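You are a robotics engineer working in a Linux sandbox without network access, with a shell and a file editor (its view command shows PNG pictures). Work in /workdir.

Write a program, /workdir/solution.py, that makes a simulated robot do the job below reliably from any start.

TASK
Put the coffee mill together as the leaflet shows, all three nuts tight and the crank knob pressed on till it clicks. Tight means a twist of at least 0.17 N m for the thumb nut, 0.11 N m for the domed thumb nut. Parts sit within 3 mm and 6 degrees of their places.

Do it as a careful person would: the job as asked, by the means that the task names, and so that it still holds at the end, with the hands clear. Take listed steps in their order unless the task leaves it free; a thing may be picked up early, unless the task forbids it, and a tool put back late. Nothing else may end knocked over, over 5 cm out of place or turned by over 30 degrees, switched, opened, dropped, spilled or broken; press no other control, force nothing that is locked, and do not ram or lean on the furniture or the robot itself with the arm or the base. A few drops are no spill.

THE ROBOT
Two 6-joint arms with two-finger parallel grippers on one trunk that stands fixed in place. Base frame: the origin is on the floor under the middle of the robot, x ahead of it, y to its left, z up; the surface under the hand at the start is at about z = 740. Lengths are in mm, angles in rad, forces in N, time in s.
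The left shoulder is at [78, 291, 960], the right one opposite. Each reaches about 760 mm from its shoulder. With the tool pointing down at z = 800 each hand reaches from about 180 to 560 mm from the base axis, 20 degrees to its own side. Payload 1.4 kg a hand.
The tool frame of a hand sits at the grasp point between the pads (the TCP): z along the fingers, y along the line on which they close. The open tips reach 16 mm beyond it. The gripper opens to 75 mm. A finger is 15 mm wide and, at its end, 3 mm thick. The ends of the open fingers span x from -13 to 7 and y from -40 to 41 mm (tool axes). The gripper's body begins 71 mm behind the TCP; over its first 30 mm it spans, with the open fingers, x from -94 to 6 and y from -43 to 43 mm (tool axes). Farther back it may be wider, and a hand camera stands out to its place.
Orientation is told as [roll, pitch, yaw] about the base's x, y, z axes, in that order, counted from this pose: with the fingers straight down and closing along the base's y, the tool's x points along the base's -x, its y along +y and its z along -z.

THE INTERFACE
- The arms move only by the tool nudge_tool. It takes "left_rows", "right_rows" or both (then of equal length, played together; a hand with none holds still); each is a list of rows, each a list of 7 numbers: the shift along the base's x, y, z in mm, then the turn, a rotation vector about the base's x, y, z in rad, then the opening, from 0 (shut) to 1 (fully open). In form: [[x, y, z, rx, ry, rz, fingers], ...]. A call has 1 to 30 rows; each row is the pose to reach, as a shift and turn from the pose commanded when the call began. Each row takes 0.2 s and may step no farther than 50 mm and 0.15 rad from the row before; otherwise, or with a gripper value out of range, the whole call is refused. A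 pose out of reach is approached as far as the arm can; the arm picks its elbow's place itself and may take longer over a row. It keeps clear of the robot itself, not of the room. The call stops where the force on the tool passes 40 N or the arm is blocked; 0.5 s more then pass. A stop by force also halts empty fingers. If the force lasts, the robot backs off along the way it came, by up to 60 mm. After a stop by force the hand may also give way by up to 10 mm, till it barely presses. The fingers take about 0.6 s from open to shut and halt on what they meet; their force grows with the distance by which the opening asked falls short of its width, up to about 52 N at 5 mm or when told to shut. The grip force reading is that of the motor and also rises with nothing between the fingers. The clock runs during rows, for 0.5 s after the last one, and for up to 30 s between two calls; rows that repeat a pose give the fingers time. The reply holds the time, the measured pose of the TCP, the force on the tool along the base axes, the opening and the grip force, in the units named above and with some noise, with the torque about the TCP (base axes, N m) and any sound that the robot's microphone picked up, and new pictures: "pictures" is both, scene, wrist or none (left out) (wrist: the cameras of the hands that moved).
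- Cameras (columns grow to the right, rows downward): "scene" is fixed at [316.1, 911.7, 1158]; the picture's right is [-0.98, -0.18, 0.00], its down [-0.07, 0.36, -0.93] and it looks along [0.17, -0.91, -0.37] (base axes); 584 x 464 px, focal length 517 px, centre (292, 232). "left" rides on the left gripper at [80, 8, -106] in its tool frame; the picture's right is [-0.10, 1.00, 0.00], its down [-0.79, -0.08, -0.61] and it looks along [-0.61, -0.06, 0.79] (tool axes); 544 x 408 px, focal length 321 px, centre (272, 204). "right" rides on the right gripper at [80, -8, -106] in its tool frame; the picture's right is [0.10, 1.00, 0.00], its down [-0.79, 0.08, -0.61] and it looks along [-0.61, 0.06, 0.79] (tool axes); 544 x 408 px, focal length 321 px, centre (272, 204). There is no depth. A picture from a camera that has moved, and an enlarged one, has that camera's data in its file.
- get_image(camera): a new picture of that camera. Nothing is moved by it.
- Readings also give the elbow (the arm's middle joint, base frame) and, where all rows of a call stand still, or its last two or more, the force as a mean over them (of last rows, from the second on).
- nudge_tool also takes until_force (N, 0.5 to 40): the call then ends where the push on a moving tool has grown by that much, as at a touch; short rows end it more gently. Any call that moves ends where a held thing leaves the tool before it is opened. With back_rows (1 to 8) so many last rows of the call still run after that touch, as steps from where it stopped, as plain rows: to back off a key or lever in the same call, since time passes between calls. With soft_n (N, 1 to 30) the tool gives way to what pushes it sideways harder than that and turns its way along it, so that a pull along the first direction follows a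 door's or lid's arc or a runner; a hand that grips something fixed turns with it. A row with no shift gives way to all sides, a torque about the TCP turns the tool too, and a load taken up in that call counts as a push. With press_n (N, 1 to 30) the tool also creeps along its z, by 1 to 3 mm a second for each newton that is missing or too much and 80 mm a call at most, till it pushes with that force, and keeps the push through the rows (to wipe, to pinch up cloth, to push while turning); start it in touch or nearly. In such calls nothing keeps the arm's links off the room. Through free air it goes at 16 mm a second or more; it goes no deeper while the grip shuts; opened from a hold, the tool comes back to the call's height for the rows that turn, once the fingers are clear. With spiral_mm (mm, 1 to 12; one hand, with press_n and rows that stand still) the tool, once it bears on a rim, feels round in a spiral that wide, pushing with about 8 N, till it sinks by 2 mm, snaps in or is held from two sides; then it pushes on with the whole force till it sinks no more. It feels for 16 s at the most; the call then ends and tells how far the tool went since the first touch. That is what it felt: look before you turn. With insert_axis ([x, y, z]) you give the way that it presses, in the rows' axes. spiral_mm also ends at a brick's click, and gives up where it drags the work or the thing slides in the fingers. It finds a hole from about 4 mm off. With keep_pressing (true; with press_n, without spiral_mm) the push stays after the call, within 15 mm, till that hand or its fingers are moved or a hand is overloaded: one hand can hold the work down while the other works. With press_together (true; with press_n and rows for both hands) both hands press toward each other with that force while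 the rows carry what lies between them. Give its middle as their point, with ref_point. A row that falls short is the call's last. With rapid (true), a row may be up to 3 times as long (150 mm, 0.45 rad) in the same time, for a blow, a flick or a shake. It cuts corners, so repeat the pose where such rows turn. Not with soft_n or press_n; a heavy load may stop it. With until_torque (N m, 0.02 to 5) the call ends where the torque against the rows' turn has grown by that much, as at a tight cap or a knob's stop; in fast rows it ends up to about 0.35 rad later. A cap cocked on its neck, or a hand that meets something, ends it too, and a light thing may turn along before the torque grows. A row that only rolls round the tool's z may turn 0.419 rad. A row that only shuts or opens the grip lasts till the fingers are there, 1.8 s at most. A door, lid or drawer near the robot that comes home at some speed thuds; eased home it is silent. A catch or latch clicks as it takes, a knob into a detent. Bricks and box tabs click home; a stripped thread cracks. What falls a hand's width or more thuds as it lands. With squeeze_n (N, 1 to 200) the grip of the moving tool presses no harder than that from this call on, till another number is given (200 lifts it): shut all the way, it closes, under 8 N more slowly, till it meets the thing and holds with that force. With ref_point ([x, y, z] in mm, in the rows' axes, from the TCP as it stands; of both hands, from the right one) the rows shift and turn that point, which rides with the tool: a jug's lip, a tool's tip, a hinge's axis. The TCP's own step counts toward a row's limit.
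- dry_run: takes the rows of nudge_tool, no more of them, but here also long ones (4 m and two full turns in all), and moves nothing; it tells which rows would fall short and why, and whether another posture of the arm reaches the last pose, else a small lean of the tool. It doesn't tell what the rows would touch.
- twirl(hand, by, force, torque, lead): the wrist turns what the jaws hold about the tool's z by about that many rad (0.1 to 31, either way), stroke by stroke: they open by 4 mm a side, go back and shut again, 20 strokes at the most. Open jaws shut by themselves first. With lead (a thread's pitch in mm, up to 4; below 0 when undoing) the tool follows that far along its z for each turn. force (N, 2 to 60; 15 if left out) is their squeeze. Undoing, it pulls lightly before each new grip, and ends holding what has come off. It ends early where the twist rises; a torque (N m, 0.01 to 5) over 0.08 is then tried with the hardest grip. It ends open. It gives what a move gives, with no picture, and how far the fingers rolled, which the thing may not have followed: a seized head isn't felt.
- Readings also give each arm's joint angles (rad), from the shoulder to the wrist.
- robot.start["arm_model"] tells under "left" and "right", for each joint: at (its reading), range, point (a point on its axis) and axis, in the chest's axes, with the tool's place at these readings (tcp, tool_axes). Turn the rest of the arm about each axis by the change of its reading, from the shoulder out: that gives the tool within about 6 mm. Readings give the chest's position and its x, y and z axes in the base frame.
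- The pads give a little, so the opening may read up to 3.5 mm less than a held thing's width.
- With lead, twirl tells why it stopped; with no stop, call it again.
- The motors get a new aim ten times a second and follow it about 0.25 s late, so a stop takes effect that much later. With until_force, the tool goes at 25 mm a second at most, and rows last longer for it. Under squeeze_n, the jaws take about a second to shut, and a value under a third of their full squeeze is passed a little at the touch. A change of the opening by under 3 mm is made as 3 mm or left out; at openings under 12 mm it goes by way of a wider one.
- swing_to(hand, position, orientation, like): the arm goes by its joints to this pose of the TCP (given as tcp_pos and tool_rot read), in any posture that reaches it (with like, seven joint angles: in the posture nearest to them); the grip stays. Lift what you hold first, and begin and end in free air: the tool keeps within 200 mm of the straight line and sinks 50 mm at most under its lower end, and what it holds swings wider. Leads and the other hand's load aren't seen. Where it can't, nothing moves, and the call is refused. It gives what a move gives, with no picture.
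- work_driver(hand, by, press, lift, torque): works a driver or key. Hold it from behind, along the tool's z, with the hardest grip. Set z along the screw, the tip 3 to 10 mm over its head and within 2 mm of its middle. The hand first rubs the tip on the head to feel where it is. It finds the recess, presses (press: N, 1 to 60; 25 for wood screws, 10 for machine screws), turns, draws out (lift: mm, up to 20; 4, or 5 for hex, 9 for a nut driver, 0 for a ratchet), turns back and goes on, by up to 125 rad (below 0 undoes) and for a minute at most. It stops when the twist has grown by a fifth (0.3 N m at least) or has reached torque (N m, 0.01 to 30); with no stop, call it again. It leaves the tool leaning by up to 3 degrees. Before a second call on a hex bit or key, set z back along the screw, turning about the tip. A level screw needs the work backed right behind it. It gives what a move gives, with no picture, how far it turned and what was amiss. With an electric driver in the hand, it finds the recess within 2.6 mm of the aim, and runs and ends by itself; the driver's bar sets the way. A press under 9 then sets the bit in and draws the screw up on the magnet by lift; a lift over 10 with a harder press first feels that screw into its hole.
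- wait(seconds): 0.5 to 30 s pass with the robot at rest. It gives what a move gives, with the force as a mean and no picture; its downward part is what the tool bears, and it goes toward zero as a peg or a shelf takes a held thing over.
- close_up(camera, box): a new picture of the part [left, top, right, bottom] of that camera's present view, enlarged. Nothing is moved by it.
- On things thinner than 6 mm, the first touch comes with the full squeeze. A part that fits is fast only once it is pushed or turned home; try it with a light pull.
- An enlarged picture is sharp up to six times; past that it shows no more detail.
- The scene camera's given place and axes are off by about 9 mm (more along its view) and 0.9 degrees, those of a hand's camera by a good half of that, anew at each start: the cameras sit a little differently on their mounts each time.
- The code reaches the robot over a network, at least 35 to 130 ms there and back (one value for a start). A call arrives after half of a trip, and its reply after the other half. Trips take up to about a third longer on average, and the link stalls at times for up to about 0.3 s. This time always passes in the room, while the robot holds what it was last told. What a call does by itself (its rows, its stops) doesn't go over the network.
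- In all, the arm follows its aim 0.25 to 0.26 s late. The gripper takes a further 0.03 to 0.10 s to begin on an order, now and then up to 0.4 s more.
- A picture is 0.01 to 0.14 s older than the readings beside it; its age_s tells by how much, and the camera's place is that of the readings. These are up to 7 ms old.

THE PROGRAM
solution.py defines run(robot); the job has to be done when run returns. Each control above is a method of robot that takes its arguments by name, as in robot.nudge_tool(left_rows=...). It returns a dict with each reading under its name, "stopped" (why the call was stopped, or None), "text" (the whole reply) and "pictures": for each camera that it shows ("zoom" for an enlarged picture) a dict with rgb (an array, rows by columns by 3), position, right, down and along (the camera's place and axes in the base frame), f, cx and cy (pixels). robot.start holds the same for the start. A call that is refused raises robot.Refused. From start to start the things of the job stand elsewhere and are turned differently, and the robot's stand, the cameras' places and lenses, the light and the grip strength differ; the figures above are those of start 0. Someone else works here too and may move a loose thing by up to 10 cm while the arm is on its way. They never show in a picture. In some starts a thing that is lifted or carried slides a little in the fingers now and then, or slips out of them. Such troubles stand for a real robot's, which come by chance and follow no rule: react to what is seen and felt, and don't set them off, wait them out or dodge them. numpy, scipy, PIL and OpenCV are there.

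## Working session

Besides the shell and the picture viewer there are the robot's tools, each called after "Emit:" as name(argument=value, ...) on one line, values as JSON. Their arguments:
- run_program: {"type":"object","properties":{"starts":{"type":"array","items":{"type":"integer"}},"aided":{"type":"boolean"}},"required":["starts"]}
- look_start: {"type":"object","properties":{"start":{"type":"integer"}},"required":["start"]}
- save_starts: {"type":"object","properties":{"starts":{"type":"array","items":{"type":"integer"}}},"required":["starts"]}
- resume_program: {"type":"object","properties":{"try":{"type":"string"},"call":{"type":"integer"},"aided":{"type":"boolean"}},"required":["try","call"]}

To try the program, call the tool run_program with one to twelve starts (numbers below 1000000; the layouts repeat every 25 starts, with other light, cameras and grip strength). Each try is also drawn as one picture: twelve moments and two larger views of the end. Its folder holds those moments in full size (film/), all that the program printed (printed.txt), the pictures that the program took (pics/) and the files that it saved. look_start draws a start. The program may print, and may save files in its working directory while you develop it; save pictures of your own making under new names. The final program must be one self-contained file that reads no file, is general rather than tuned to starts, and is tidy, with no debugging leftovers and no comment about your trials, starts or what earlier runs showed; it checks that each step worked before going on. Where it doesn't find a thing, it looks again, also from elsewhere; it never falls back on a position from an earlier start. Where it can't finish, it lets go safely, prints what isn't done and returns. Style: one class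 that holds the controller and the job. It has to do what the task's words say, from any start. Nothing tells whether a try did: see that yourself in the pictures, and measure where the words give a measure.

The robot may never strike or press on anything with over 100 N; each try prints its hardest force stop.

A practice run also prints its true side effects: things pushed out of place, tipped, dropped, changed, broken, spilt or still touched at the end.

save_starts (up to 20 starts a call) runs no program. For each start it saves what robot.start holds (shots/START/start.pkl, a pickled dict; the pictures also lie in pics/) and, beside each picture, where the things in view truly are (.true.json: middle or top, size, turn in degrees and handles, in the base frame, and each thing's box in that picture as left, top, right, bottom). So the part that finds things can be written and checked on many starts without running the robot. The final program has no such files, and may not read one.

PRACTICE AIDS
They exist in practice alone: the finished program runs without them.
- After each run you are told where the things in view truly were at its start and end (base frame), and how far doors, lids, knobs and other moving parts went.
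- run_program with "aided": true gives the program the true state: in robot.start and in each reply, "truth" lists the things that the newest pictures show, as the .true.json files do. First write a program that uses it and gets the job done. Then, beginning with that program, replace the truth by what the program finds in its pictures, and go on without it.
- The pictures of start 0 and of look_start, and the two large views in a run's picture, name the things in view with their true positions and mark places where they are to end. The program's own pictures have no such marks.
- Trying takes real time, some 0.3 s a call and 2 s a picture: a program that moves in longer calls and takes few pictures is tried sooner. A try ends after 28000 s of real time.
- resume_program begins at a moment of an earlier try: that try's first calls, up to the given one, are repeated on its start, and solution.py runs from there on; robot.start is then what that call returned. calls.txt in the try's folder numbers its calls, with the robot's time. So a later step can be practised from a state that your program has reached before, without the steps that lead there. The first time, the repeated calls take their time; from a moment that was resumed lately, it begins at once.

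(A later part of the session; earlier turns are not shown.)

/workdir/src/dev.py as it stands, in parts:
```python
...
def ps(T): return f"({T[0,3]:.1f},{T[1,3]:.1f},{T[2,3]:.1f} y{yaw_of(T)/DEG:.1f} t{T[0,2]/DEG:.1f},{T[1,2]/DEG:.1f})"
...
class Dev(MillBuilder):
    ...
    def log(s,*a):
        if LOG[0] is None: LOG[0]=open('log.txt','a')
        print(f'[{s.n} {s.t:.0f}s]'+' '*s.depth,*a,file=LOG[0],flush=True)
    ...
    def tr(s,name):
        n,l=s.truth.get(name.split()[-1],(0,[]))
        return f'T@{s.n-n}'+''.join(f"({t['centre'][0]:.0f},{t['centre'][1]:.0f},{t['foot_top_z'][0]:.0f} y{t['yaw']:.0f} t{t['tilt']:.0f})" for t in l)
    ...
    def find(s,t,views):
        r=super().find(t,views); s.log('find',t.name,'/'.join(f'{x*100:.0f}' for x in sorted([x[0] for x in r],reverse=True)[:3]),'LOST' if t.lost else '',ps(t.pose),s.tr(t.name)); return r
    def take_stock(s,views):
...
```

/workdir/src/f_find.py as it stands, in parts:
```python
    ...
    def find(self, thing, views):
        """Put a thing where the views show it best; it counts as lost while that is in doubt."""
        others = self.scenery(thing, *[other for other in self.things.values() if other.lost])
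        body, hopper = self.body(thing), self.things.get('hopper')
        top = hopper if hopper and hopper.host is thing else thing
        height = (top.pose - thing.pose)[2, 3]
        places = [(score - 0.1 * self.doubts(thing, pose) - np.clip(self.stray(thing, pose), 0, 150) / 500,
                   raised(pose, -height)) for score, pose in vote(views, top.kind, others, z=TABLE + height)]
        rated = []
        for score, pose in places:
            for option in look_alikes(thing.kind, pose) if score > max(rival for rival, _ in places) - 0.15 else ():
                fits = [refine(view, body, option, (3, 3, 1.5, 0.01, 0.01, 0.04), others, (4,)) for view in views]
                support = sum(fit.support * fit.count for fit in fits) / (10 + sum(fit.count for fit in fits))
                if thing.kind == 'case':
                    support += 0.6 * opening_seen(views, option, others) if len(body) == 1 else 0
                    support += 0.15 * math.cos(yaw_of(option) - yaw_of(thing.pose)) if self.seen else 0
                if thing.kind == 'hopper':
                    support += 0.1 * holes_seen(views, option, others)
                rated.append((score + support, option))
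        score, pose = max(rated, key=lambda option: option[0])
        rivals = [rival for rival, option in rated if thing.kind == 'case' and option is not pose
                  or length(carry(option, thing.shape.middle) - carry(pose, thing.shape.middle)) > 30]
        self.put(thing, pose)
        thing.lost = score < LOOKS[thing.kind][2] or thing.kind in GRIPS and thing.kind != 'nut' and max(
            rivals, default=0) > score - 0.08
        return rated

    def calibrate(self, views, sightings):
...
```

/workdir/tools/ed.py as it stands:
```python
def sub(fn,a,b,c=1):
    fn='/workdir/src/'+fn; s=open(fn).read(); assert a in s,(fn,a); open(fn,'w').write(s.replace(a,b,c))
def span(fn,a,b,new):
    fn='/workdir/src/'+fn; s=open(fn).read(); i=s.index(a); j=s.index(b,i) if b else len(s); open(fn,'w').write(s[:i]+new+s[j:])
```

```bash
cd /workdir && cat src/d_core.py src/e_plan.py
```

```text
# ---------------------------------------------------------------- the controller and the job

class Setback(Exception):
    """A step did not work out."""


class DeadEnd(Setback):
    """No way was found to do a step within the present safety margins."""


class MillBuilder:
    def __init__(self, robot):
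        self.robot = robot
        self.arms = [self.make_arm(side, sign) for side, sign in (('left', 1), ('right', -1))]
        self.things = {}
        self.seen = []
        self.bench = None
        self.back = math.inf
        self.sites = {}
        self.disturbed = False
        self.setbacks = 0
        self.shyness = 0.0
        self.caution = 1.0
        self.dice = np.random.default_rng(0)
        self.take_readings(robot.start)
        for arm in self.arms:
            arm.aim = arm.readings.copy()
            arm.asked = arm.opening

    def make_arm(self, side, sign):
        start = self.robot.start
        foot = np.add(start['arm_model'][side]['point'][0], start['chest position'])
        return Record(side=side, sign=sign, foot=shift(foot[0], foot[1], start['chest position'][2]),
                      mount=inverse(tool_pose(start, side)) @ camera_pose(start['pictures'][side]),
                      calibration=CALIBRATION_MEAN.copy(), push=np.zeros(6), doubt=np.full(6, 0.002 ** 2), fingers=None,
                      weight=0.0, sag=np.zeros(6), held=None, grasp=None, grip=None, origin=None, retreat=None)

    # ------------------------------------------------------------ talking to the robot

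    def call(self, control, **arguments):
        try:
            reply = getattr(self.robot, control)(**arguments)
        except self.robot.Refused as refusal:
            raise Setback(f'{control} was refused: {refusal}') from None
        self.take_readings(reply)
        return reply

    def take_readings(self, reply):
        for arm in self.arms:
            if f'{arm.side}_tcp_pos' in reply:
                arm.readings = joint_angles(arm.foot, tool_pose(reply, arm.side))[0]
                arm.opening = reply[f'{arm.side}_opening']
                arm.twist = reply[f'{arm.side}_wrist_torque'][2]

    def angles(self, arm):
        return link_angles(arm, arm.readings, arm.push)

    def hand(self, arm, angles=None):
        """The hand's true pose, as far as the calibration knows it."""
        return joint_frames(true_foot(arm), self.angles(arm) if angles is None else angles)[-1]

    def solve(self, arm, pose):
        return joint_angles(true_foot(arm), pose, arm.calibration[5:11])

    def other(self, arm):
        return self.arms[arm is self.arms[0]]

    # ------------------------------------------------------------ moving

    def drive(self, arm, path, opening=None, touching=False, rest=1, **options):
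        """Lead the links through a list of joint angles, allowing for friction and backlash."""
        opening = arm.asked if opening is None else opening
        last, aim, aims = self.angles(arm), arm.aim, []
        origin, push, way = arm.readings.copy(), arm.push.copy(), np.zeros(6)
        expected, pace = arm.readings, 0.0
        for target in path:
            moving = np.abs(target - last) > 2e-4
            back = moving & (np.sign(target - last) == -way)
            origin[back], push[back] = expected[back], way[back]
            way = np.where(moving, np.sign(target - last), way)
            pace = max(0.6 * pace, np.abs(target - last).max())
            last = np.where(moving, target, last)
            expected = np.where(moving, target - arm.calibration[5:11] + way * PLAY, expected)
            aim = np.where(moving, expected + joint_leads(target, way), aim)
            aims.append(aim)
        reply = self.send(arm, aims + [aim] * rest, opening, **options)
        moved = arm.readings - origin
        arm.push = np.clip(push + moved / np.maximum(PLAY, 1e-4), -1, 1)
        arm.doubt = arm.doubt + 0.0005 ** 2 + (0.004 * min(1, np.abs(moved[1:5]).max())) ** 2
        if not touching:
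            gain = (np.abs(moved) > 0.006) * arm.doubt / (arm.doubt + (0.003 + 0.1 * pace) ** 2)
            arm.aim, arm.doubt = arm.aim + gain * (arm.readings - expected), arm.doubt * (1 - gain)
        return reply

    def sag(self, arm, aim):
        """How far the weight that the hand bears bends each joint."""
        frames = joint_frames(arm.foot, aim)
        middle = carry(frames[-1] @ arm.grasp, arm.held.shape.middle) if arm.held else np.zeros(3)
        return arm.weight * joint_effects(frames, middle)[2] / STIFFNESS

    def send(self, arm, aims, opening, **options):
        """Command joint aims, with the sag made up for, in rows and calls of a length that the robot takes."""
        commands, stride = [arm.aim + arm.sag], 3 if options.get('rapid') else 1
        for aim in aims:
            last, goal = commands[-1], aim + self.sag(arm, aim)
            step = twist_between(joint_frames(arm.foot, last)[-1], joint_frames(arm.foot, goal)[-1])
            count = 1 + int(max(length(step[:3]) / 46, length(step[3:]) / 0.14) / stride)
            commands += list(np.linspace(last, goal, count + 1)[1:])
        for first in range(0, len(commands) - 1, 30):
            start, *poses = [joint_frames(arm.foot, command)[-1] for command in commands[first:first + 31]]
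            rows = [twist_between(start, pose).tolist() + [float(min(opening / 75, 1))] for pose in poses]
            reply = self.call('nudge_tool', **{f'{arm.side}_rows': rows}, **options)
            arm.sag, arm.asked = self.sag(arm, aims[-1]), opening
            arm.aim = commands[first + len(rows)] - arm.sag
            if reply['stopped'] or 'out of reach' in reply['text'] or 'would meet' in reply['text']:
                arm.aim, arm.doubt = arm.readings - arm.sag, arm.doubt + 0.015 ** 2
                self.shyness += 9 * ("the robot's body" in reply['text'])
                if reply['stopped'] or len(aims) > 1:
                    raise Setback(reply['stopped'] or f'the {arm.side} arm fell short')
        return reply

    def bear(self, arm, weight):
        """Take up or give up a weight; the aim is less sure after that."""
        change, arm.weight = abs(weight - arm.weight), weight
        arm.doubt = arm.doubt + (0.002 + 0.001 * change) ** 2
        self.send(arm, [arm.aim] * (3 if change > 2 else 1), arm.asked)

    def line(self, arm, start, end, pace):
        """Joint angles along the straight way between two poses of the hand, or None if out of reach."""
        twist = twist_between(start, end)
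        count = 1 + int(max(length(twist[:3]) / pace, length(twist[3:]) / 0.1))
        solved = [self.solve(arm, displaced(start, twist * (i + 1) / count)) for i in range(count)]
        return [angles for angles, _ in solved] if min(room for _, room in solved) > -0.01 else None

    def go(self, arm, goal, pace, **options):
        """Move the hand straight to the goal, by `pace` mm a row."""
        path = self.line(arm, self.hand(arm), goal, pace)
        if path is None:
            raise Setback(f'the {arm.side} hand cannot reach its goal')
        return self.drive(arm, path, **options)

    def arrive(self, arm, goal):
        """Go slowly down to a goal nearby; the shoulder alone makes up for what friction leaves of the way."""
        aim = goal
        for trial in range(4):
            self.go(arm, aim, 4)
            for _ in range(2):
                above = (self.hand(arm) - goal)[2, 3]
                if above > 2:
                    step = min(above, 8) / length((goal - arm.foot)[:2, 3])
                    self.send(arm, [arm.aim + step * SHOULDER] * 2, arm.asked)
            miss = (goal - self.hand(arm))[:3, 3]
            if max(abs(miss[2]) / 2.5, length(miss[:2]) / 3) < 1 + 0.3 * trial:
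                return
            aim = shift(*0.5 * miss) @ aim
            self.go(arm, raised(aim, 15), 6)
        raise Setback(f'the {arm.side} hand does not get to its goal')

    def follow(self, arm, poses, **options):
        solved = [self.solve(arm, pose) for pose in poses]
        if min(room for _, room in solved) < -0.01:
            raise Setback(f'the {arm.side} hand cannot reach its goal')
        return self.drive(arm, [angles for angles, _ in solved], **options)

    def grip(self, arm, opening, **options):
        return self.send(arm, [arm.aim], opening, **options)

    # ------------------------------------------------------------ what is known of the things

    def add(self, name, pose):
        kind = name.split()[-1]
        self.things[name] = Record(name=name, kind=kind, shape=SHAPES[kind], pose=pose, host=None, seat=None,
                                   lost=False, handled=False, fitted=False, done=False, turned=0.0, decoys=[])
        return self.things[name]

    def put(self, thing, pose, host=None):
        """Note where a thing is, and on what; whatever rides on it goes along."""
        thing.pose, thing.host = pose, host
        thing.seat = inverse(host.pose) @ pose if host else None
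        for rider in self.things.values():
            if rider.host is thing:
                self.put(rider, pose @ rider.seat, thing)

    def lose(self, thing):
        if thing.host and thing.host.kind == 'block':
            thing.host.lost = True
        thing.lost = self.disturbed = True
        thing.fitted = False
        thing.decoys.append(thing.pose[:2, 3].copy())
        self.put(thing, thing.pose)

    def doubts(self, thing, pose):
        """How often a thing has been missed at this place."""
        return sum(length(pose[:2, 3] - decoy) < 12 for decoy in thing.decoys)

    def parts(self):
        return [self.things[name] for name in FITTINGS]

    def family(self, thing):
        """The thing and all that rides on it."""
        return [thing] + [member for rider in self.things.values() if rider.host is thing
                          for member in self.family(rider)]

    def body(self, thing):
        return [(member.shape, inverse(thing.pose) @ member.pose) for member in self.family(thing)]

    def scenery(self, *left_out):
        """The (shape, pose) of everything but the families of the given things."""
        for arm in self.arms:
            if arm.held:
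                self.put(arm.held, self.hand(arm) @ arm.grasp)
        names = {member.name for thing in left_out for member in self.family(thing)}
        return [(thing.shape, thing.pose) for thing in self.things.values() if thing.name not in names]

    def loose(self):
        """The things that stand on the table by themselves."""
        return [thing for thing in self.things.values()
                if thing.host is None and not any(arm.held is thing for arm in self.arms)]

    # ------------------------------------------------------------ keeping clear

    def cloud(self, *left_out):
        """Points on all things but the given ones."""
        return np.concatenate([np.zeros((1, 3))] + [carry(pose, shape.skin) for shape, pose in self.scenery(*left_out)])

    def partner_cloud(self, arm):
        partner = self.other(arm)
        return carry(self.hand(partner), hand_wires(round(partner.opening), True))

    def leaflet_distance(self, points):
        """The leaflet leans back from just behind the farthest part."""
        return ((self.back - points[:, 0]) * math.cos(25 * DEG) + (points[:, 2] - TABLE) * math.sin(25 * DEG)).min()

    def clearance(self, arm, pose, opening, cloud):
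        """How far the hand stays from the cloud, the table, the leaflet and the robot; -1 where it cannot go."""
        angles, room = self.solve(arm, pose)
        if room < 0.01 + 0.03 * self.caution:
            return -1.0
        hulls, wires = hand_hulls(round(opening)), hand_wires(round(opening), False)
        read = joint_frames(arm.foot, angles - arm.calibration[5:11])[-1]
        body = math.inf if read[0, 3] > 420 else -4 * self.caution + min(
            body_distance(carry(read, wires)) - 5, body_distance(carry(read, [(87, 9 * arm.sign, -124)])) - 21)
        if body < self.shyness:
            return -1.0
        gaps = [body - self.shyness]
        for frame, pieces in ((pose, hulls), (joint_frames(true_foot(arm), angles[:4])[-1], [WRIST_MOTOR])):
            corners = np.concatenate([piece.corners for piece in pieces])
            outer = carry(frame, corners)
            bulk = outer[corners[:, 2] < -30]
            gaps += [hull_distance(pieces, carry(inverse(frame), within(cloud, outer, AMPLE))),
                     bulk[:, 2].min() - TABLE, self.leaflet_distance(bulk)]
        return min(gaps)

    def load_clearance(self, arm, pose, tree):
        """How far the held thing stays from the points of the tree and from the rest; -1 if it leans too far."""
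        if arm.held is None:
            return AMPLE
        pose = pose @ arm.grasp
        if arm.held.kind == 'case' and lean_of(pose) > 12 * DEG:
            return -1.0
        skin = np.concatenate([carry(pose @ place, shape.skin[::3]) for shape, place in self.body(arm.held)])
        return min(tree.query(skin, distance_upper_bound=AMPLE)[0].min(), skin[:, 2].min() - TABLE,
                   body_distance(skin), self.leaflet_distance(skin), AMPLE)

    def routes(self, arm, start, goal, aside, gap):
        """Ways between two sets of joint angles, the lowest first: up, across and down.

        Each step up may stray by `aside` mm, to where the gap to the things about is widest.
        """
        def climb(angles):
            path = [angles]
            for _ in range(13):
                pose = self.hand(arm, path[-1])
                steps = [self.solve(arm, shift(x, y, 15) @ pose)
                         for x, y in itertools.product((0, -aside, aside) if aside else [0], repeat=2)]
                steps = [step for step, room in steps if room > 0.03]
                if not steps:
                    break
                path.append(max(steps, key=gap))
            return path

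        def between(a, b):
            return list(np.linspace(a, b, 2 + int(np.abs(b - a).max() / 0.04)))[1:]

        ups, downs = climb(start), climb(goal)
        options = [(up + down + 60 * swing, up, down, swing) for swing in (0, 0.12, 0.25, 0.4)
                   for up, down in itertools.product((0, 3, 6, 9, 13), repeat=2)]
        for _, up, down, swing in sorted(options):
            first, last = ups[:up + 1], downs[down::-1]
            a, b = first[-1] - swing * SHOULDER, last[0] - swing * SHOULDER
            yield first + between(first[-1], a) + between(a, b) + between(b, last[0]) + last[1:]
            straight = None if swing else self.line(arm, self.hand(arm, a), self.hand(arm, b), 15)
            if straight:
                yield first + straight + last[1:]

    def find_way(self, arm, goal, width):
        """Joint angles that lead the hand, with what it holds, to the goal and keep it clear of everything; or None."""
        cloud = np.r_[self.cloud(*[arm.held] if arm.held else []), self.partner_cloud(arm)]
        tree = cKDTree(cloud)
        start, (end, _) = self.angles(arm), self.solve(arm, goal)
        known = {}

        def free(angles):
            key = angles.round(3).tobytes()
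            if key not in known:
                pose = self.hand(arm, angles)
                known[key] = pose[:3, 3], min(self.clearance(arm, pose, width, cloud),
                                              self.load_clearance(arm, pose, tree))
            return known[key]

        def safe(angles, margin):
            position, room = free(angles)
            return room >= min(margin, *[max(min(gap, 0), gap - 2) + 0.2 * max(0.0, length(position - place) - 30)
                                         for place, gap in (free(start), free(end))])

        for margin, aside in itertools.product((22, 12, 2 + 4 * self.caution), (0, 10)) if free(end)[1] >= 0 else ():
            for path in self.routes(arm, start, end, aside, lambda angles: free(angles)[1]):
                if all(safe(angles, margin) for angles in path[::4] + path):
                    return path

    def travel(self, arm, goal, opening=None, **options):
        """Move the hand to the goal by a clear way; a narrow one is better than putting down what it holds."""
        opening = arm.asked if opening is None else opening
        path = self.find_way(arm, goal, arm.opening if arm.held else opening)
        if path is None and arm.held:
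            self.caution /= 4
            path = self.find_way(arm, goal, arm.opening)
        if path is None:
            raise DeadEnd(f'no clear way for the {arm.side} hand')
        return self.drive(arm, self.thinned(arm, path), opening, **options)

    def thinned(self, arm, path):
        """As few of the path's steps as keep the hand's pace moderate."""
        kept, last = [], self.hand(arm, path[0])
        for angles in path[1:-1]:
            pose = self.hand(arm, angles)
            step = twist_between(last, pose)
            if length(step[:3]) > 22 or length(step[3:]) > 0.075:
                kept.append(angles)
                last = pose
        last = kept[-1] if kept else path[0]
        return kept + [last + (path[-1] - last) * share for share in (0.55, 0.85, 1)]

    def park(self, arm):
        place = shift(240, 430 * arm.sign, 985) @ pointing(0.5 * arm.sign, 0.1)
        if length(self.hand(arm)[:3, 3] - place[:3, 3]) > 40:
            self.travel(arm, place)
```

```bash
cd /workdir && cat > /tmp/p2.py <<'EOF'
from ed import *
sub('f_find.py',"""            rivals, default=0) > score - 0.08
        return rated
""","""            rivals, default=0) > score - 0.08
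""")
sub('dev.py',"""r=super().find(t,views); s.log('find',t.name,'/'.join(f'{x*100:.0f}' for x in sorted([x[0] for x in r],reverse=True)[:3]),'LOST' if t.lost else '',ps(t.pose),s.tr(t.name)); return r""","""super().find(t,views); s.log('find',t.name,'LOST' if t.lost else '',ps(t.pose),s.tr(t.name))""")
EOF
PYTHONPATH=/workdir/tools python /tmp/p2.py; awk 'length>120 {print FILENAME": "FNR": "length}' src/[a-z]_*.py; cat tools/rdry.py; (cd tools; timeout 400 python rdry.py 0 1 > /tmp/d1.txt 2>&1 & timeout 400 python rdry.py 3 22 > /tmp/d2.txt 2>&1; wait); tail -n 8 /tmp/d1.txt /tmp/d2.txt
```

```text
src/a_geom.py: 269: 121
src/c_wfind.py: 65: 121
src/c_wfind.py: 166: 123
src/c_wfind.py: 172: 122
src/c_xgrip.py: 30: 127
src/f_find.py: 32: 123
src/f_find.py: 46: 123
src/f_find.py: 68: 123
src/g_carry.py: 331: 123
src/g_carry.py: 332: 121
src/h_fit.py: 78: 122
src/h_fit.py: 113: 128
src/h_fit.py: 121: 125
src/h_fit.py: 168: 121
src/h_fit.py: 260: 125
"""randomised dry run: rdry.py [-v] seeds"""
from dry import *
class RDry(Dry):
    def pick(s,arm,t,g):
        if s.moves and t.host is None and t.name not in s.touched and s.rng.random()<.15:
            tree=cKDTree(s.cloud(t)[:,:2])
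            for _ in range(40):
                a=s.rng.uniform(0,7); d=s.rng.uniform(30,100); p=shift(d*math.cos(a),d*math.sin(a))@t.pose@turn(2,s.rng.normal()*.2); o=carry(p,t.shape.outline)
                if tree.query(carry(p,t.shape.skin)[:,:2])[0].min()>15 and s.on_bench(o).min()>-12 and o[:,0].min()>185:
                    s.moves-=1; s.put(t,p); s.log('MOVED',t.name,ps(p)); s.nset=getattr(s,'nset',0)-1; raise Setback('moved')
        s.touched.add(t.name); super().pick(arm,t,g)
    def set_down(s,arm,pose,host=None):
        t=arm.held; super().set_down(arm,pose,host)
        if host is None: s.put(t,t.pose@standing(*s.rng.normal(size=2)*2.5,0,s.rng.normal()*.02))
    def attempt(s,thing,step):
        s.log('=====',thing.name); s.cur=thing
        def logged(t):
            try: return step(t)
            except Setback as e: s.log('SETBACK' if str(e)!='moved' else 'mv',thing.name,e,'<',' '.join(f.name for f in traceback.extract_tb(e.__traceback__)[1:] if f.name!='wrapper')); raise
            except Exception: s.log('CRASH',traceback.format_exc()[-900:]); raise
        return MillBuilder.attempt(s,thing,logged)
def rsetup(seed):
    n=100+seed%24; s=setup(n,RDry); s.rng=rng=np.random.default_rng(seed); s.moves=2; s.touched=set()
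    cal=pickle.load(open(f'/workdir/viz/cal{100+rng.integers(24)}.pkl','rb'))['cal']
    for a,c in zip(s.arms,cal): a.calibration=c
    M=shift(400,50)@standing(*rng.normal(size=2)*5,0,rng.normal()*.01)@shift(-400,-50)
    for t in s.loose(): s.put(t,M@t.pose@standing(*rng.normal(size=2)*2,0,rng.normal()*.02))
    for t in s.things.values(): t.handled=False
    s.seen=[]; s.widen_bench(); return s
if __name__=='__main__':
  for seed in [int(a) for a in sys.argv[1:] if a!='-v']:
    s=rsetup(seed); s.log('case',ps(s.things['case'].pose)); b=io.StringIO()
    with contextlib.redirect_stdout(b): s.build()
    open(f'/workdir/viz/rdry{seed}.txt','w').write('\n'.join(s.lines))
    c=lambda k:sum(k in l for l in s.lines)
    print(seed,100+seed%24,f'{s.t:.0f}s cpu{time.process_time()-s.c0:.0f}','rel',c('relay'),'mv',c('MOVED'),'set',c('SETBACK'),'poor',c('POORVIEW'),'crash',c('CRASH'),'OK' if 'is put together' in b.getvalue() else b.getvalue().split('\n')[-2][:40],flush=True)
==> /tmp/d1.txt <==
0 100 1349s cpu108 rel 4 mv 2 set 0 poor 1 crash 0 OK
1 101 1431s cpu187 rel 7 mv 1 set 0 poor 0 crash 0 OK

==> /tmp/d2.txt <==
3 103 1332s cpu117 rel 3 mv 2 set 0 poor 0 crash 0 OK
22 122 1369s cpu158 rel 6 mv 0 set 1 poor 0 crash 0 OK
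```

```bash
cd /workdir && cat src/a_geom.py src/b_arm.py
```

```text
"""Put the coffee mill together.

The parts are found by fitting their outlines to the hand cameras' pictures, and the same
pictures calibrate the arms.  Lengths are in mm, angles in rad, poses are 4 x 4 matrices.
"""
import contextlib
import copy
import functools
import itertools
import math

import cv2
import numpy as np
from scipy.spatial import ConvexHull, cKDTree
from scipy.spatial.transform import Rotation

TABLE = 740.0
DEG = math.pi / 180


class Record:
    """Named values that belong together."""

    def __init__(self, **values):
        vars(self).update(values)


# ---------------------------------------------------------------- poses

def shift(x=0.0, y=0.0, z=0.0):
    pose = np.eye(4)
    pose[:3, 3] = x, y, z
    return pose


def turn(axis, angle):
    """A turn about the x, y or z axis (0, 1 or 2)."""
    i, j = (axis + 1) % 3, (axis + 2) % 3
    pose = np.eye(4)
    pose[i, i] = pose[j, j] = math.cos(angle)
    pose[j, i] = math.sin(angle)
    pose[i, j] = -pose[j, i]
    return pose


def placed(position, rotation):
    pose = shift(*position)
    pose[:3, :3] = rotation
    return pose


def standing(x, y, z, yaw=0.0):
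    return shift(x, y, z) @ turn(2, yaw)


def inverse(pose):
    return placed(-pose[:3, :3].T @ pose[:3, 3], pose[:3, :3].T)


def carry(pose, points):
    return np.asarray(points, float) @ pose[:3, :3].T + pose[:3, 3]


def displaced(pose, twist):
    """The pose after a shift and a turn about its own origin, both in the outer axes."""
    rotation = cv2.Rodrigues(np.array(twist[3:], float))[0]
    return placed(pose[:3, 3] + twist[:3], rotation @ pose[:3, :3])


def twist_between(start, end):
    rotation = Rotation.from_matrix(end[:3, :3] @ start[:3, :3].T).as_rotvec()
    return np.r_[end[:3, 3] - start[:3, 3], rotation]


def raised(pose, height):
    return shift(z=height) @ pose


def yaw_of(pose):
    return math.atan2(pose[1, 0] - pose[0, 1], pose[0, 0] + pose[1, 1])


def lean_of(pose):
    return math.acos(np.clip(pose[2, 2], -1, 1))


def upright(pose):
    return standing(*pose[:3, 3], yaw_of(pose))


def fallen(pose):
    return lean_of(pose) > 0.6


def heading_of(pose):
    """The yaw of a thing that may be tipped about its y."""
    return math.atan2(-pose[0, 1], pose[1, 1])


def resting(pose):
    """The pose of a thing on the table, rid of what a fit leaves of a tilt: it stands, or lies with its y level."""
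    return standing(*pose[:3, 3], heading_of(pose)) @ turn(1, lean_of(pose) * fallen(pose))


def wrapped(angle, period=2 * math.pi):
    return (angle + period / 2) % period - period / 2


def length(vector):
    return float(np.linalg.norm(vector))


def both_axes(rotation):
    """Turns twists, where the rotation turns vectors."""
    return np.kron(np.eye(2), rotation)


def pointing(yaw=0.0, pitch=0.0, roll=0.0):
    """A hand's orientation: fingers down at zero, swung away from the camera by pitch."""
    return turn(2, yaw) @ turn(1, -pitch) @ turn(0, roll) @ turn(1, math.pi)


def tool_pose(reply, side):
    rotation = Rotation.from_euler('xyz', reply[f'{side}_tool_rot']).as_matrix()
    return placed(reply[f'{side}_tcp_pos'], rotation) @ pointing()


def camera_pose(picture):
    axes = np.array([picture[name] for name in ('right', 'down', 'along')]).T
    return placed(picture['position'], Rotation.from_matrix(axes).as_matrix())


# ---------------------------------------------------------------- solids

def box(x0, x1, y0, y1, z0, z1):
    return Record(round=False, low=np.array([x0, y0, z0], float), high=np.array([x1, y1, z1], float))


def lathe(profile, frame=np.eye(4), rims=None):
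    """A solid of revolution from (radius, z) pairs; rims names those that are sharp edges."""
    r, z = np.array(profile, float).T
    return Record(round=True, r=r, z=z, frame=frame, rims=range(len(r)) if rims is None else rims)


def disc(radius, z0, z1, x=0.0, y=0.0):
    return lathe([(radius, z0), (radius, z1)], shift(x, y))


def inside(solid, points, margin):
    if not solid.round:
        return ((points > solid.low - margin) & (points < solid.high + margin)).all(-1)
    local = carry(inverse(solid.frame), points)
    z = local[..., 2]
    near = np.hypot(local[..., 0], local[..., 1]) < np.interp(z, solid.z, solid.r) + margin
    return near & (z > solid.z[0] - margin) & (z < solid.z[-1] + margin)


def filled(shape, points, margin=-0.15):
    result = np.zeros(points.shape[:-1], bool)
    for solid in shape.solids:
        result |= inside(solid, points, margin)
    for hole in shape.holes:
        result &= ~inside(hole, points, -margin)
    return result


def segment(a, b, step):
    """Points along a straight edge, and its direction at each."""
    size = length(b - a)
    count = round(size / step)
    share = (np.arange(count) + 0.5) / max(count, 1)
    return a + (b - a) * share[:, None], np.tile((b - a) / max(size, 1e-9), (count, 1))


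def circle(radius, z, step):
    angle = np.linspace(0, 2 * math.pi, max(12, int(2 * math.pi * radius / step)), endpoint=False)
    cos, sin = np.cos(angle), np.sin(angle)
    return np.c_[radius * cos, radius * sin, np.full(len(angle), z)], np.c_[-sin, cos, 0 * cos]


def solid_edges(solid, eye, step):
    """The sharp edges of a solid and, if an eye is given, its contours as seen from there."""
    if not solid.round:
        corners = [np.array(c) for c in itertools.product(*zip(solid.low, solid.high))]
        return [segment(a, b, step) for a, b in itertools.combinations(corners, 2) if (a != b).sum() == 1]
    r, z = solid.r, solid.z
    found = [circle(r[i], z[i], step) for i in solid.rims]
    if eye is not None:
        eye = carry(inverse(solid.frame), eye)
        for i in np.flatnonzero(np.diff(z) > 0.5):
            cos = (r[i] + (r[i + 1] - r[i]) / (z[i + 1] - z[i]) * (eye[2] - z[i])) / (length(eye[:2]) + 1e-6)
            for side in (-1, 1) if abs(cos) < 1 else ():
                angle = math.atan2(eye[1], eye[0]) + side * math.acos(cos)
                out = np.array([math.cos(angle), math.sin(angle)])
                found.append(segment(np.r_[out * r[i], z[i]], np.r_[out * r[i + 1], z[i + 1]], step))
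        for i in sorted(set(range(1, len(r) - 1)) - set(solid.rims)):
            points, directions = circle(r[i], z[i], step)
            outward, up = ((eye - points) * points)[:, :2].sum(1) / r[i], eye[2] - z[i]
            below, above = (outward * (z[j + 1] - z[j]) > up * (r[j + 1] - r[j]) for j in (i - 1, i))
            found.append((points[below != above], directions[below != above]))
    return [(carry(solid.frame, p), d @ solid.frame[:3, :3].T) for p, d in found]


def shape_edges(shape, eye, step):
    found = [e for s in shape.solids for e in solid_edges(s, eye, step)]
    found += [e for s in shape.holes for e in solid_edges(s, None, step)]
    return np.concatenate([e[0] for e in found]), np.concatenate([e[1] for e in found])


def solid_skin(solid, step):
    """Points all over the surface of a solid."""
    def spread(a, b):
        return np.linspace(a, b, 2 + int(np.linalg.norm(np.subtract(b, a)) / step))
    if not solid.round:
        grid = np.stack(np.meshgrid(*map(spread, solid.low, solid.high)), -1).reshape(-1, 3)
        return grid[~inside(solid, grid, -0.01)]
    profile = np.c_[np.r_[0, solid.r, 0], np.r_[solid.z[0], solid.z, solid.z[-1]]]
    rings = [circle(r, z, step)[0] for a, b in zip(profile, profile[1:]) for r, z in spread(a, b)[1:]]
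    return carry(solid.frame, np.concatenate(rings))


def make_shape(solids, holes=(), step=4.0):
    shape = Record(solids=list(solids), holes=list(holes))
    skin = np.concatenate([solid_skin(s, step) for s in shape.solids + shape.holes])
    shape.skin = skin[filled(shape, skin, 0.05)]
    shape.pieces = [points[ConvexHull(points).vertices] for points in (solid_skin(s, 6) for s in shape.solids)]
    shape.low, shape.high = shape.skin.min(0), shape.skin.max(0)
    shape.middle = (shape.low + shape.high) / 2
    shape.reach = np.linalg.norm(shape.skin - shape.middle, axis=1).max() + 1
    corners = shape.skin[ConvexHull(shape.skin[:, :2]).vertices]
    shape.outline = np.concatenate([np.linspace(a, b, 1 + int(length(b - a) / 12), endpoint=False)
                                    for a, b in zip(corners, np.roll(corners, 1, 0))])
    return shape


# ---------------------------------------------------------------- the mill's parts

STUDS = [(52.5, 52.5), (-52.5, -52.5)]
FRONTWARD = shift(z=23) @ turn(0, math.pi / 2)
CRANK_ARM = 84.5
SHAPES = {
    'case': make_shape(
        [box(-73, 73, -73, 73, 0.2, 8.8), box(-65, 65, -65, 65, 8.8, 89), box(-25.5, 25.5, -65.3, -65, 58, 76)]
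        + [disc(2.9, 89, 107.5, *stud) for stud in STUDS],
        [box(-30.4, 30.4, -65, 32, 8.8, 51), disc(22.5, 77, 89), disc(5.7, 58, 77)], step=5),
    'drawer': make_shape(
        [box(-29, 29, -33, 62, 0.3, 39.5), box(-35, 35, -40, -33, 0.3, 46.3),
         lathe([(3.7, 40), (3.7, 53.5)], FRONTWARD), lathe([(8.5, 53.5), (8.5, 61.7)], FRONTWARD)],
        [box(-25, 25, -33, 58.5, 4, 39.5)]),
    'ring': make_shape([disc(21.9, 0.3, 23.7)], [lathe([(14.4, 0.3), (14.4, 20.8), (17.5, 23.7)])]),
    'spindle': make_shape(
        [disc(4.9, 0.3, 17), lathe([(13.7, 17), (7.5, 37.3)]), disc(4.9, 37.3, 102.5),
         box(-3.4, 3.4, -3.4, 3.4, 102.5, 113.2), disc(3, 113.2, 129.6)], step=3),
    'hopper': make_shape(
        [box(-63, 63, -63, 63, 0.2, 3.5), lathe([(26, 3.5), (38.3, 31), (38.4, 40.2)], rims=[0, 2])],
        [lathe([(21.7, 0.2), (35.2, 31), (35.3, 40.2)], rims=[0, 2])]
        + [disc(3.6, 0.2, 3.5, *stud) for stud in STUDS]),
    'nut': make_shape([disc(7.9, 0.3, 12.4), disc(11, 12.4, 23.7)], [disc(3.2, 0.3, 23.7)], step=3),
    'lid': make_shape([disc(30, 0.3, 5.6), disc(39.5, 5.6, 9.2), disc(10.9, 9.2, 22)], [disc(5.5, 0.3, 22)]),
    'bush': make_shape([disc(9, 0.5, 9.5)], [disc(5.55, 0.5, 9.5)], step=3),
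    'wheel': make_shape([disc(18, 0.5, 7.5)], [disc(5.55, 0.5, 7.5)]),
    'crank': make_shape(
        [disc(10.8, 0.3, 10), box(8, 79, -5.5, 5.5, 0.3, 6), disc(8.9, 0.3, 6.3, CRANK_ARM),
         disc(3.9, 6.3, 20.8, CRANK_ARM)], [box(-3.8, 3.8, -3.8, 3.8, 0.3, 10)], step=3),
    'washer': make_shape([disc(10, 0.5, 2.5)], [disc(3.55, 0.5, 2.5)], step=3),
    'dome': make_shape(
        [disc(12, 0.3, 14.4), lathe([(9.4, 14.4), (8.2, 18.5), (5, 22), (0.1, 23)], rims=[0])], step=3),
    'knob': make_shape(
        [lathe([(8.7, 0.3), (9.9, 7), (13.5, 14), (14.9, 20), (14.6, 26), (10.3, 31), (8.2, 33)], rims=[0, 6])], step=3),
    'block': make_shape([box(-25, 25, -76, 24, 0.3, 25), box(-3.5, 3.5, -67, -37, 25, 33)]),
    'rack': make_shape(
        [box(-127, 127, -44, 44, 0.3, 20)] + [disc(6, 20, 125 if x > 100 else 98, x, y)
                                              for x in range(-105, 106, 42) for y in (-22, 22)], step=7),
}


# ---------------------------------------------------------------- the arms

AXES = [2, 1, 1, 1, 0, 2]
SHOULDER = np.eye(6)[1]
LINKS = [shift(20, 0, 0), shift(0, 0, 264), shift(245, 0, 60), shift(0, 0, -74), np.eye(4),
         shift(-44, 0, -166.3) @ turn(1, math.pi)]
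LOWEST = np.array([-2.5, -1.536, -1.536, -3.107, -1.536, -2.06])
HIGHEST = np.array([2.5, 2.059, 1.483, -0.035, 1.536, 2.06])
# How far a joint's aim must lead it, forward and backward, before friction lets it follow.
LEAD_UP = np.array([6, 13, 12.5, 9, 9.3, 6.6]) * 1e-3
LEAD_DOWN = np.array([6.3, 21, 14, 10, 6.6, 6]) * 1e-3
# The joints' stiffness, in N mm per rad.
STIFFNESS = np.array([80, 80, 80, 40, 10, 5]) * 1e3
# Backlash between a joint's reading and its link; gravity takes up most of it in the middle joints.
PLAY = np.array([4, 0, 1, 1, 3, 2]) * 1e-3
# An arm's calibration: shift and tilt of its foot, zero of each joint, place of the camera.
CALIBRATION_MEAN = np.r_[0, 0, 0, 0, -0.015, np.zeros(12)]
CALIBRATION_SPREAD = np.r_[[6] * 3, [0.012] * 2, [0.03] * 6, [4.5] * 3, [0.005] * 3]
# A clearance beyond which more is of no use.
AMPLE = 24.0


def joint_frames(foot, angles):
    """The frame of each joint, and last that of the tool."""
    frames = [foot]
    for axis, angle, link in zip(AXES, angles, LINKS):
        frames.append(frames[-1] @ turn(axis, angle) @ link)
    return frames


def joint_angles(foot, tool, zeros=0.0):
    """The angles that put the tool at this pose, and how far their readings stay inside the range."""
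    wrist = inverse(foot) @ tool @ inverse(LINKS[5])
    x, y, z = wrist[:3, 3]
    swing = math.atan2(y, x)
    r = turn(2, -swing) @ wrist
    pitch = math.atan2(r[0, 2], r[2, 2])
    out, up = math.hypot(x, y) - 20 + 74 * math.sin(pitch), z + 74 * math.cos(pitch)
    upper, fore, span = 264, math.hypot(245, 60), math.hypot(out, up)
    cos = (span ** 2 - upper ** 2 - fore ** 2) / (2 * upper * fore)
    bend = math.acos(max(-1, min(0.998, cos)))
    shoulder = math.atan2(out, up) - math.atan2(fore * math.sin(bend), upper + fore * math.cos(bend))
    elbow = bend - math.atan2(245, 60)
    angles = np.array([swing, shoulder, elbow, pitch - shoulder - elbow,
                       -math.asin(max(-1, min(1, r[1, 2]))), math.atan2(r[1, 0], r[1, 1])])
    room = min((angles - zeros - LOWEST).min(), (HIGHEST + zeros - angles).min(), (upper + fore - 3 - span) / 100)
    return angles, room


def joint_effects(frames, point):
    """The twist of a point on the hand for a turn of each joint, as columns."""
    axes = np.array([f[:3, axis] for f, axis in zip(frames, AXES)])
    pivots = np.array([f[:3, 3] for f in frames[:6]])
    return np.r_[np.cross(axes, point - pivots).T, axes.T]


def rigid_effects(pivot, axes, point):
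    """The twist of a point for shifts along, and turns about, axes through a pivot, as columns."""
    return np.block([[axes, np.cross(axes.T, point - pivot).T], [np.zeros((3, 3)), axes]])


def joint_leads(angles, way):
    """How far each aim must lead its joint; the shoulder's friction grows with the arm's reach."""
    reach = joint_frames(np.eye(4), angles)[4][:2, 3]
    return np.where(way > 0, LEAD_UP, -LEAD_DOWN) * np.r_[1, np.clip(length(reach) / 325, 0.75, 1.5), np.ones(4)]


def true_foot(arm):
    return displaced(arm.foot, np.r_[arm.calibration[:5], 0])


def camera_mount(arm):
    return displaced(arm.mount, arm.calibration[11:])


def link_angles(arm, readings, push):
    return readings + arm.calibration[5:11] - PLAY * push


def body_distance(points):
    """The least distance from the points to what the robot keeps free round its platform and its arms' feet."""
    x, y, z = points[:, 0], np.abs(points[:, 1]), points[:, 2]
    platform = np.linalg.norm(np.maximum([x - 161, y - 430, z - 856], 0), axis=0)
    foot = np.linalg.norm(np.maximum([np.hypot(x - 60, y - 300) - 58, z - 973], 0), axis=0)
    return min(platform.min(), foot.min())


def behind_platform(points, eye):
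    """Which of the points the edge of the robot's platform hides from the eye."""
    share = (838 - eye[2]) / np.minimum(points[..., 2] - eye[2], -1e-3)
    return (share > 0) & (share < 1) & (eye[0] + share * (points[..., 0] - eye[0]) < 172)


def slab(x0, x1, y0, y1, z0, z1):
    return list(itertools.product((x0, x1), (y0, y1), (z0, z1)))


def convex(corners):
    """A convex piece: its corner points and its face planes."""
    return Record(corners=np.array(corners, float), planes=np.unique(ConvexHull(corners).equations.round(5), axis=0))


# The motor that sticks out in front of the wrist, in the frame of its joint.
WRIST_MOTOR = convex(slab(25, 102, -33, 33, -14, 60) + slab(25, 102, -14, 14, -33, 60))


@functools.lru_cache(maxsize=None)
def hand_hulls(opening):
    """The hand as convex pieces in the tool frame."""
    # Sections of a finger: z, far edge, and thickness at the near and at the far edge.
    sections = [(15.5, -4.5, 2.3, 2.3), (-12.7, -28, 7.5, 5), (-36, -50, 17, 8), (-49, -94, 23, 12),
                (-57, -94, 23, 23)]
    pieces = []
    for side in (-1, 1):
        for pair in zip(sections, sections[1:]):
            pieces.append([(x, side * (opening / 2 + w), z) for z, far, near_w, far_w in pair
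                           for x, w in ((8, 0), (8, near_w), (far, 0), (far, far_w))])
    camera = [(x, y, z) for x, z in ((70, -115), (90, -98), (107, -120), (86, -137)) for y in (-23, 23)]
    pieces += [slab(-96, 8, -44, 44, -90, -57), slab(-94, -10, -35, 35, -200, -90),
               slab(-10, 0, -15, 15, -126, -98) + camera]
    return [convex(piece) for piece in pieces]


@functools.lru_cache(maxsize=None)
def hand_wires(opening, with_camera):
    """Points all over the hand."""
    return np.unique(np.concatenate([np.linspace(a, b, 5) for hull in hand_hulls(opening)[:None if with_camera else -1]
                                     for a, b in itertools.combinations(hull.corners, 2)]).round(), axis=0)


def within(points, corners, margin):
    """The points that lie in the box round the corners, widened by a margin."""
    for axis, low, high in zip((2, 1, 0), corners.min(0)[::-1] - margin, corners.max(0)[::-1] + margin):
        points = points.compress((points[:, axis] > low) & (points[:, axis] < high), axis=0)
    return points


def crosses(start, end, cloud):
    """Whether the straight line between two points passes through the cloud."""
    near = within(cloud, np.array([start, end]), 4) - start
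    return bool((np.linalg.norm(np.cross(near, end - start), axis=1) < 4 * length(end - start)).any())


def hull_distance(hulls, points):
    """The least distance, or a little less, from the pieces to any of the points; AMPLE at the most."""
    least = AMPLE
    for hull in hulls:
        near = within(points, hull.corners, least + 1)
        if len(near):
            least = min(least, max(0.0, (hull.planes[:, :3] @ near.T + hull.planes[:, 3:]).max(0).min()))
    return least


def behind_hulls(hulls, points, eye, margin):
    """Which of the points one of the pieces hides from the eye."""
    hidden = np.zeros(len(points), bool)
    for hull in hulls:
        at_point = points @ hull.planes[:, :3].T + hull.planes[:, 3] - margin
        rate = hull.planes[:, :3] @ eye + hull.planes[:, 3] - margin - at_point
        crossing = -at_point / np.where(np.abs(rate) < 1e-9, 1e-9, rate)
        enter = np.where(rate < 0, crossing, 0).max(1)
        leave = np.where(rate >= 0, crossing, 1).min(1)
        hidden |= np.maximum(enter, 0) < np.minimum(leave, 1)
    return hidden
```

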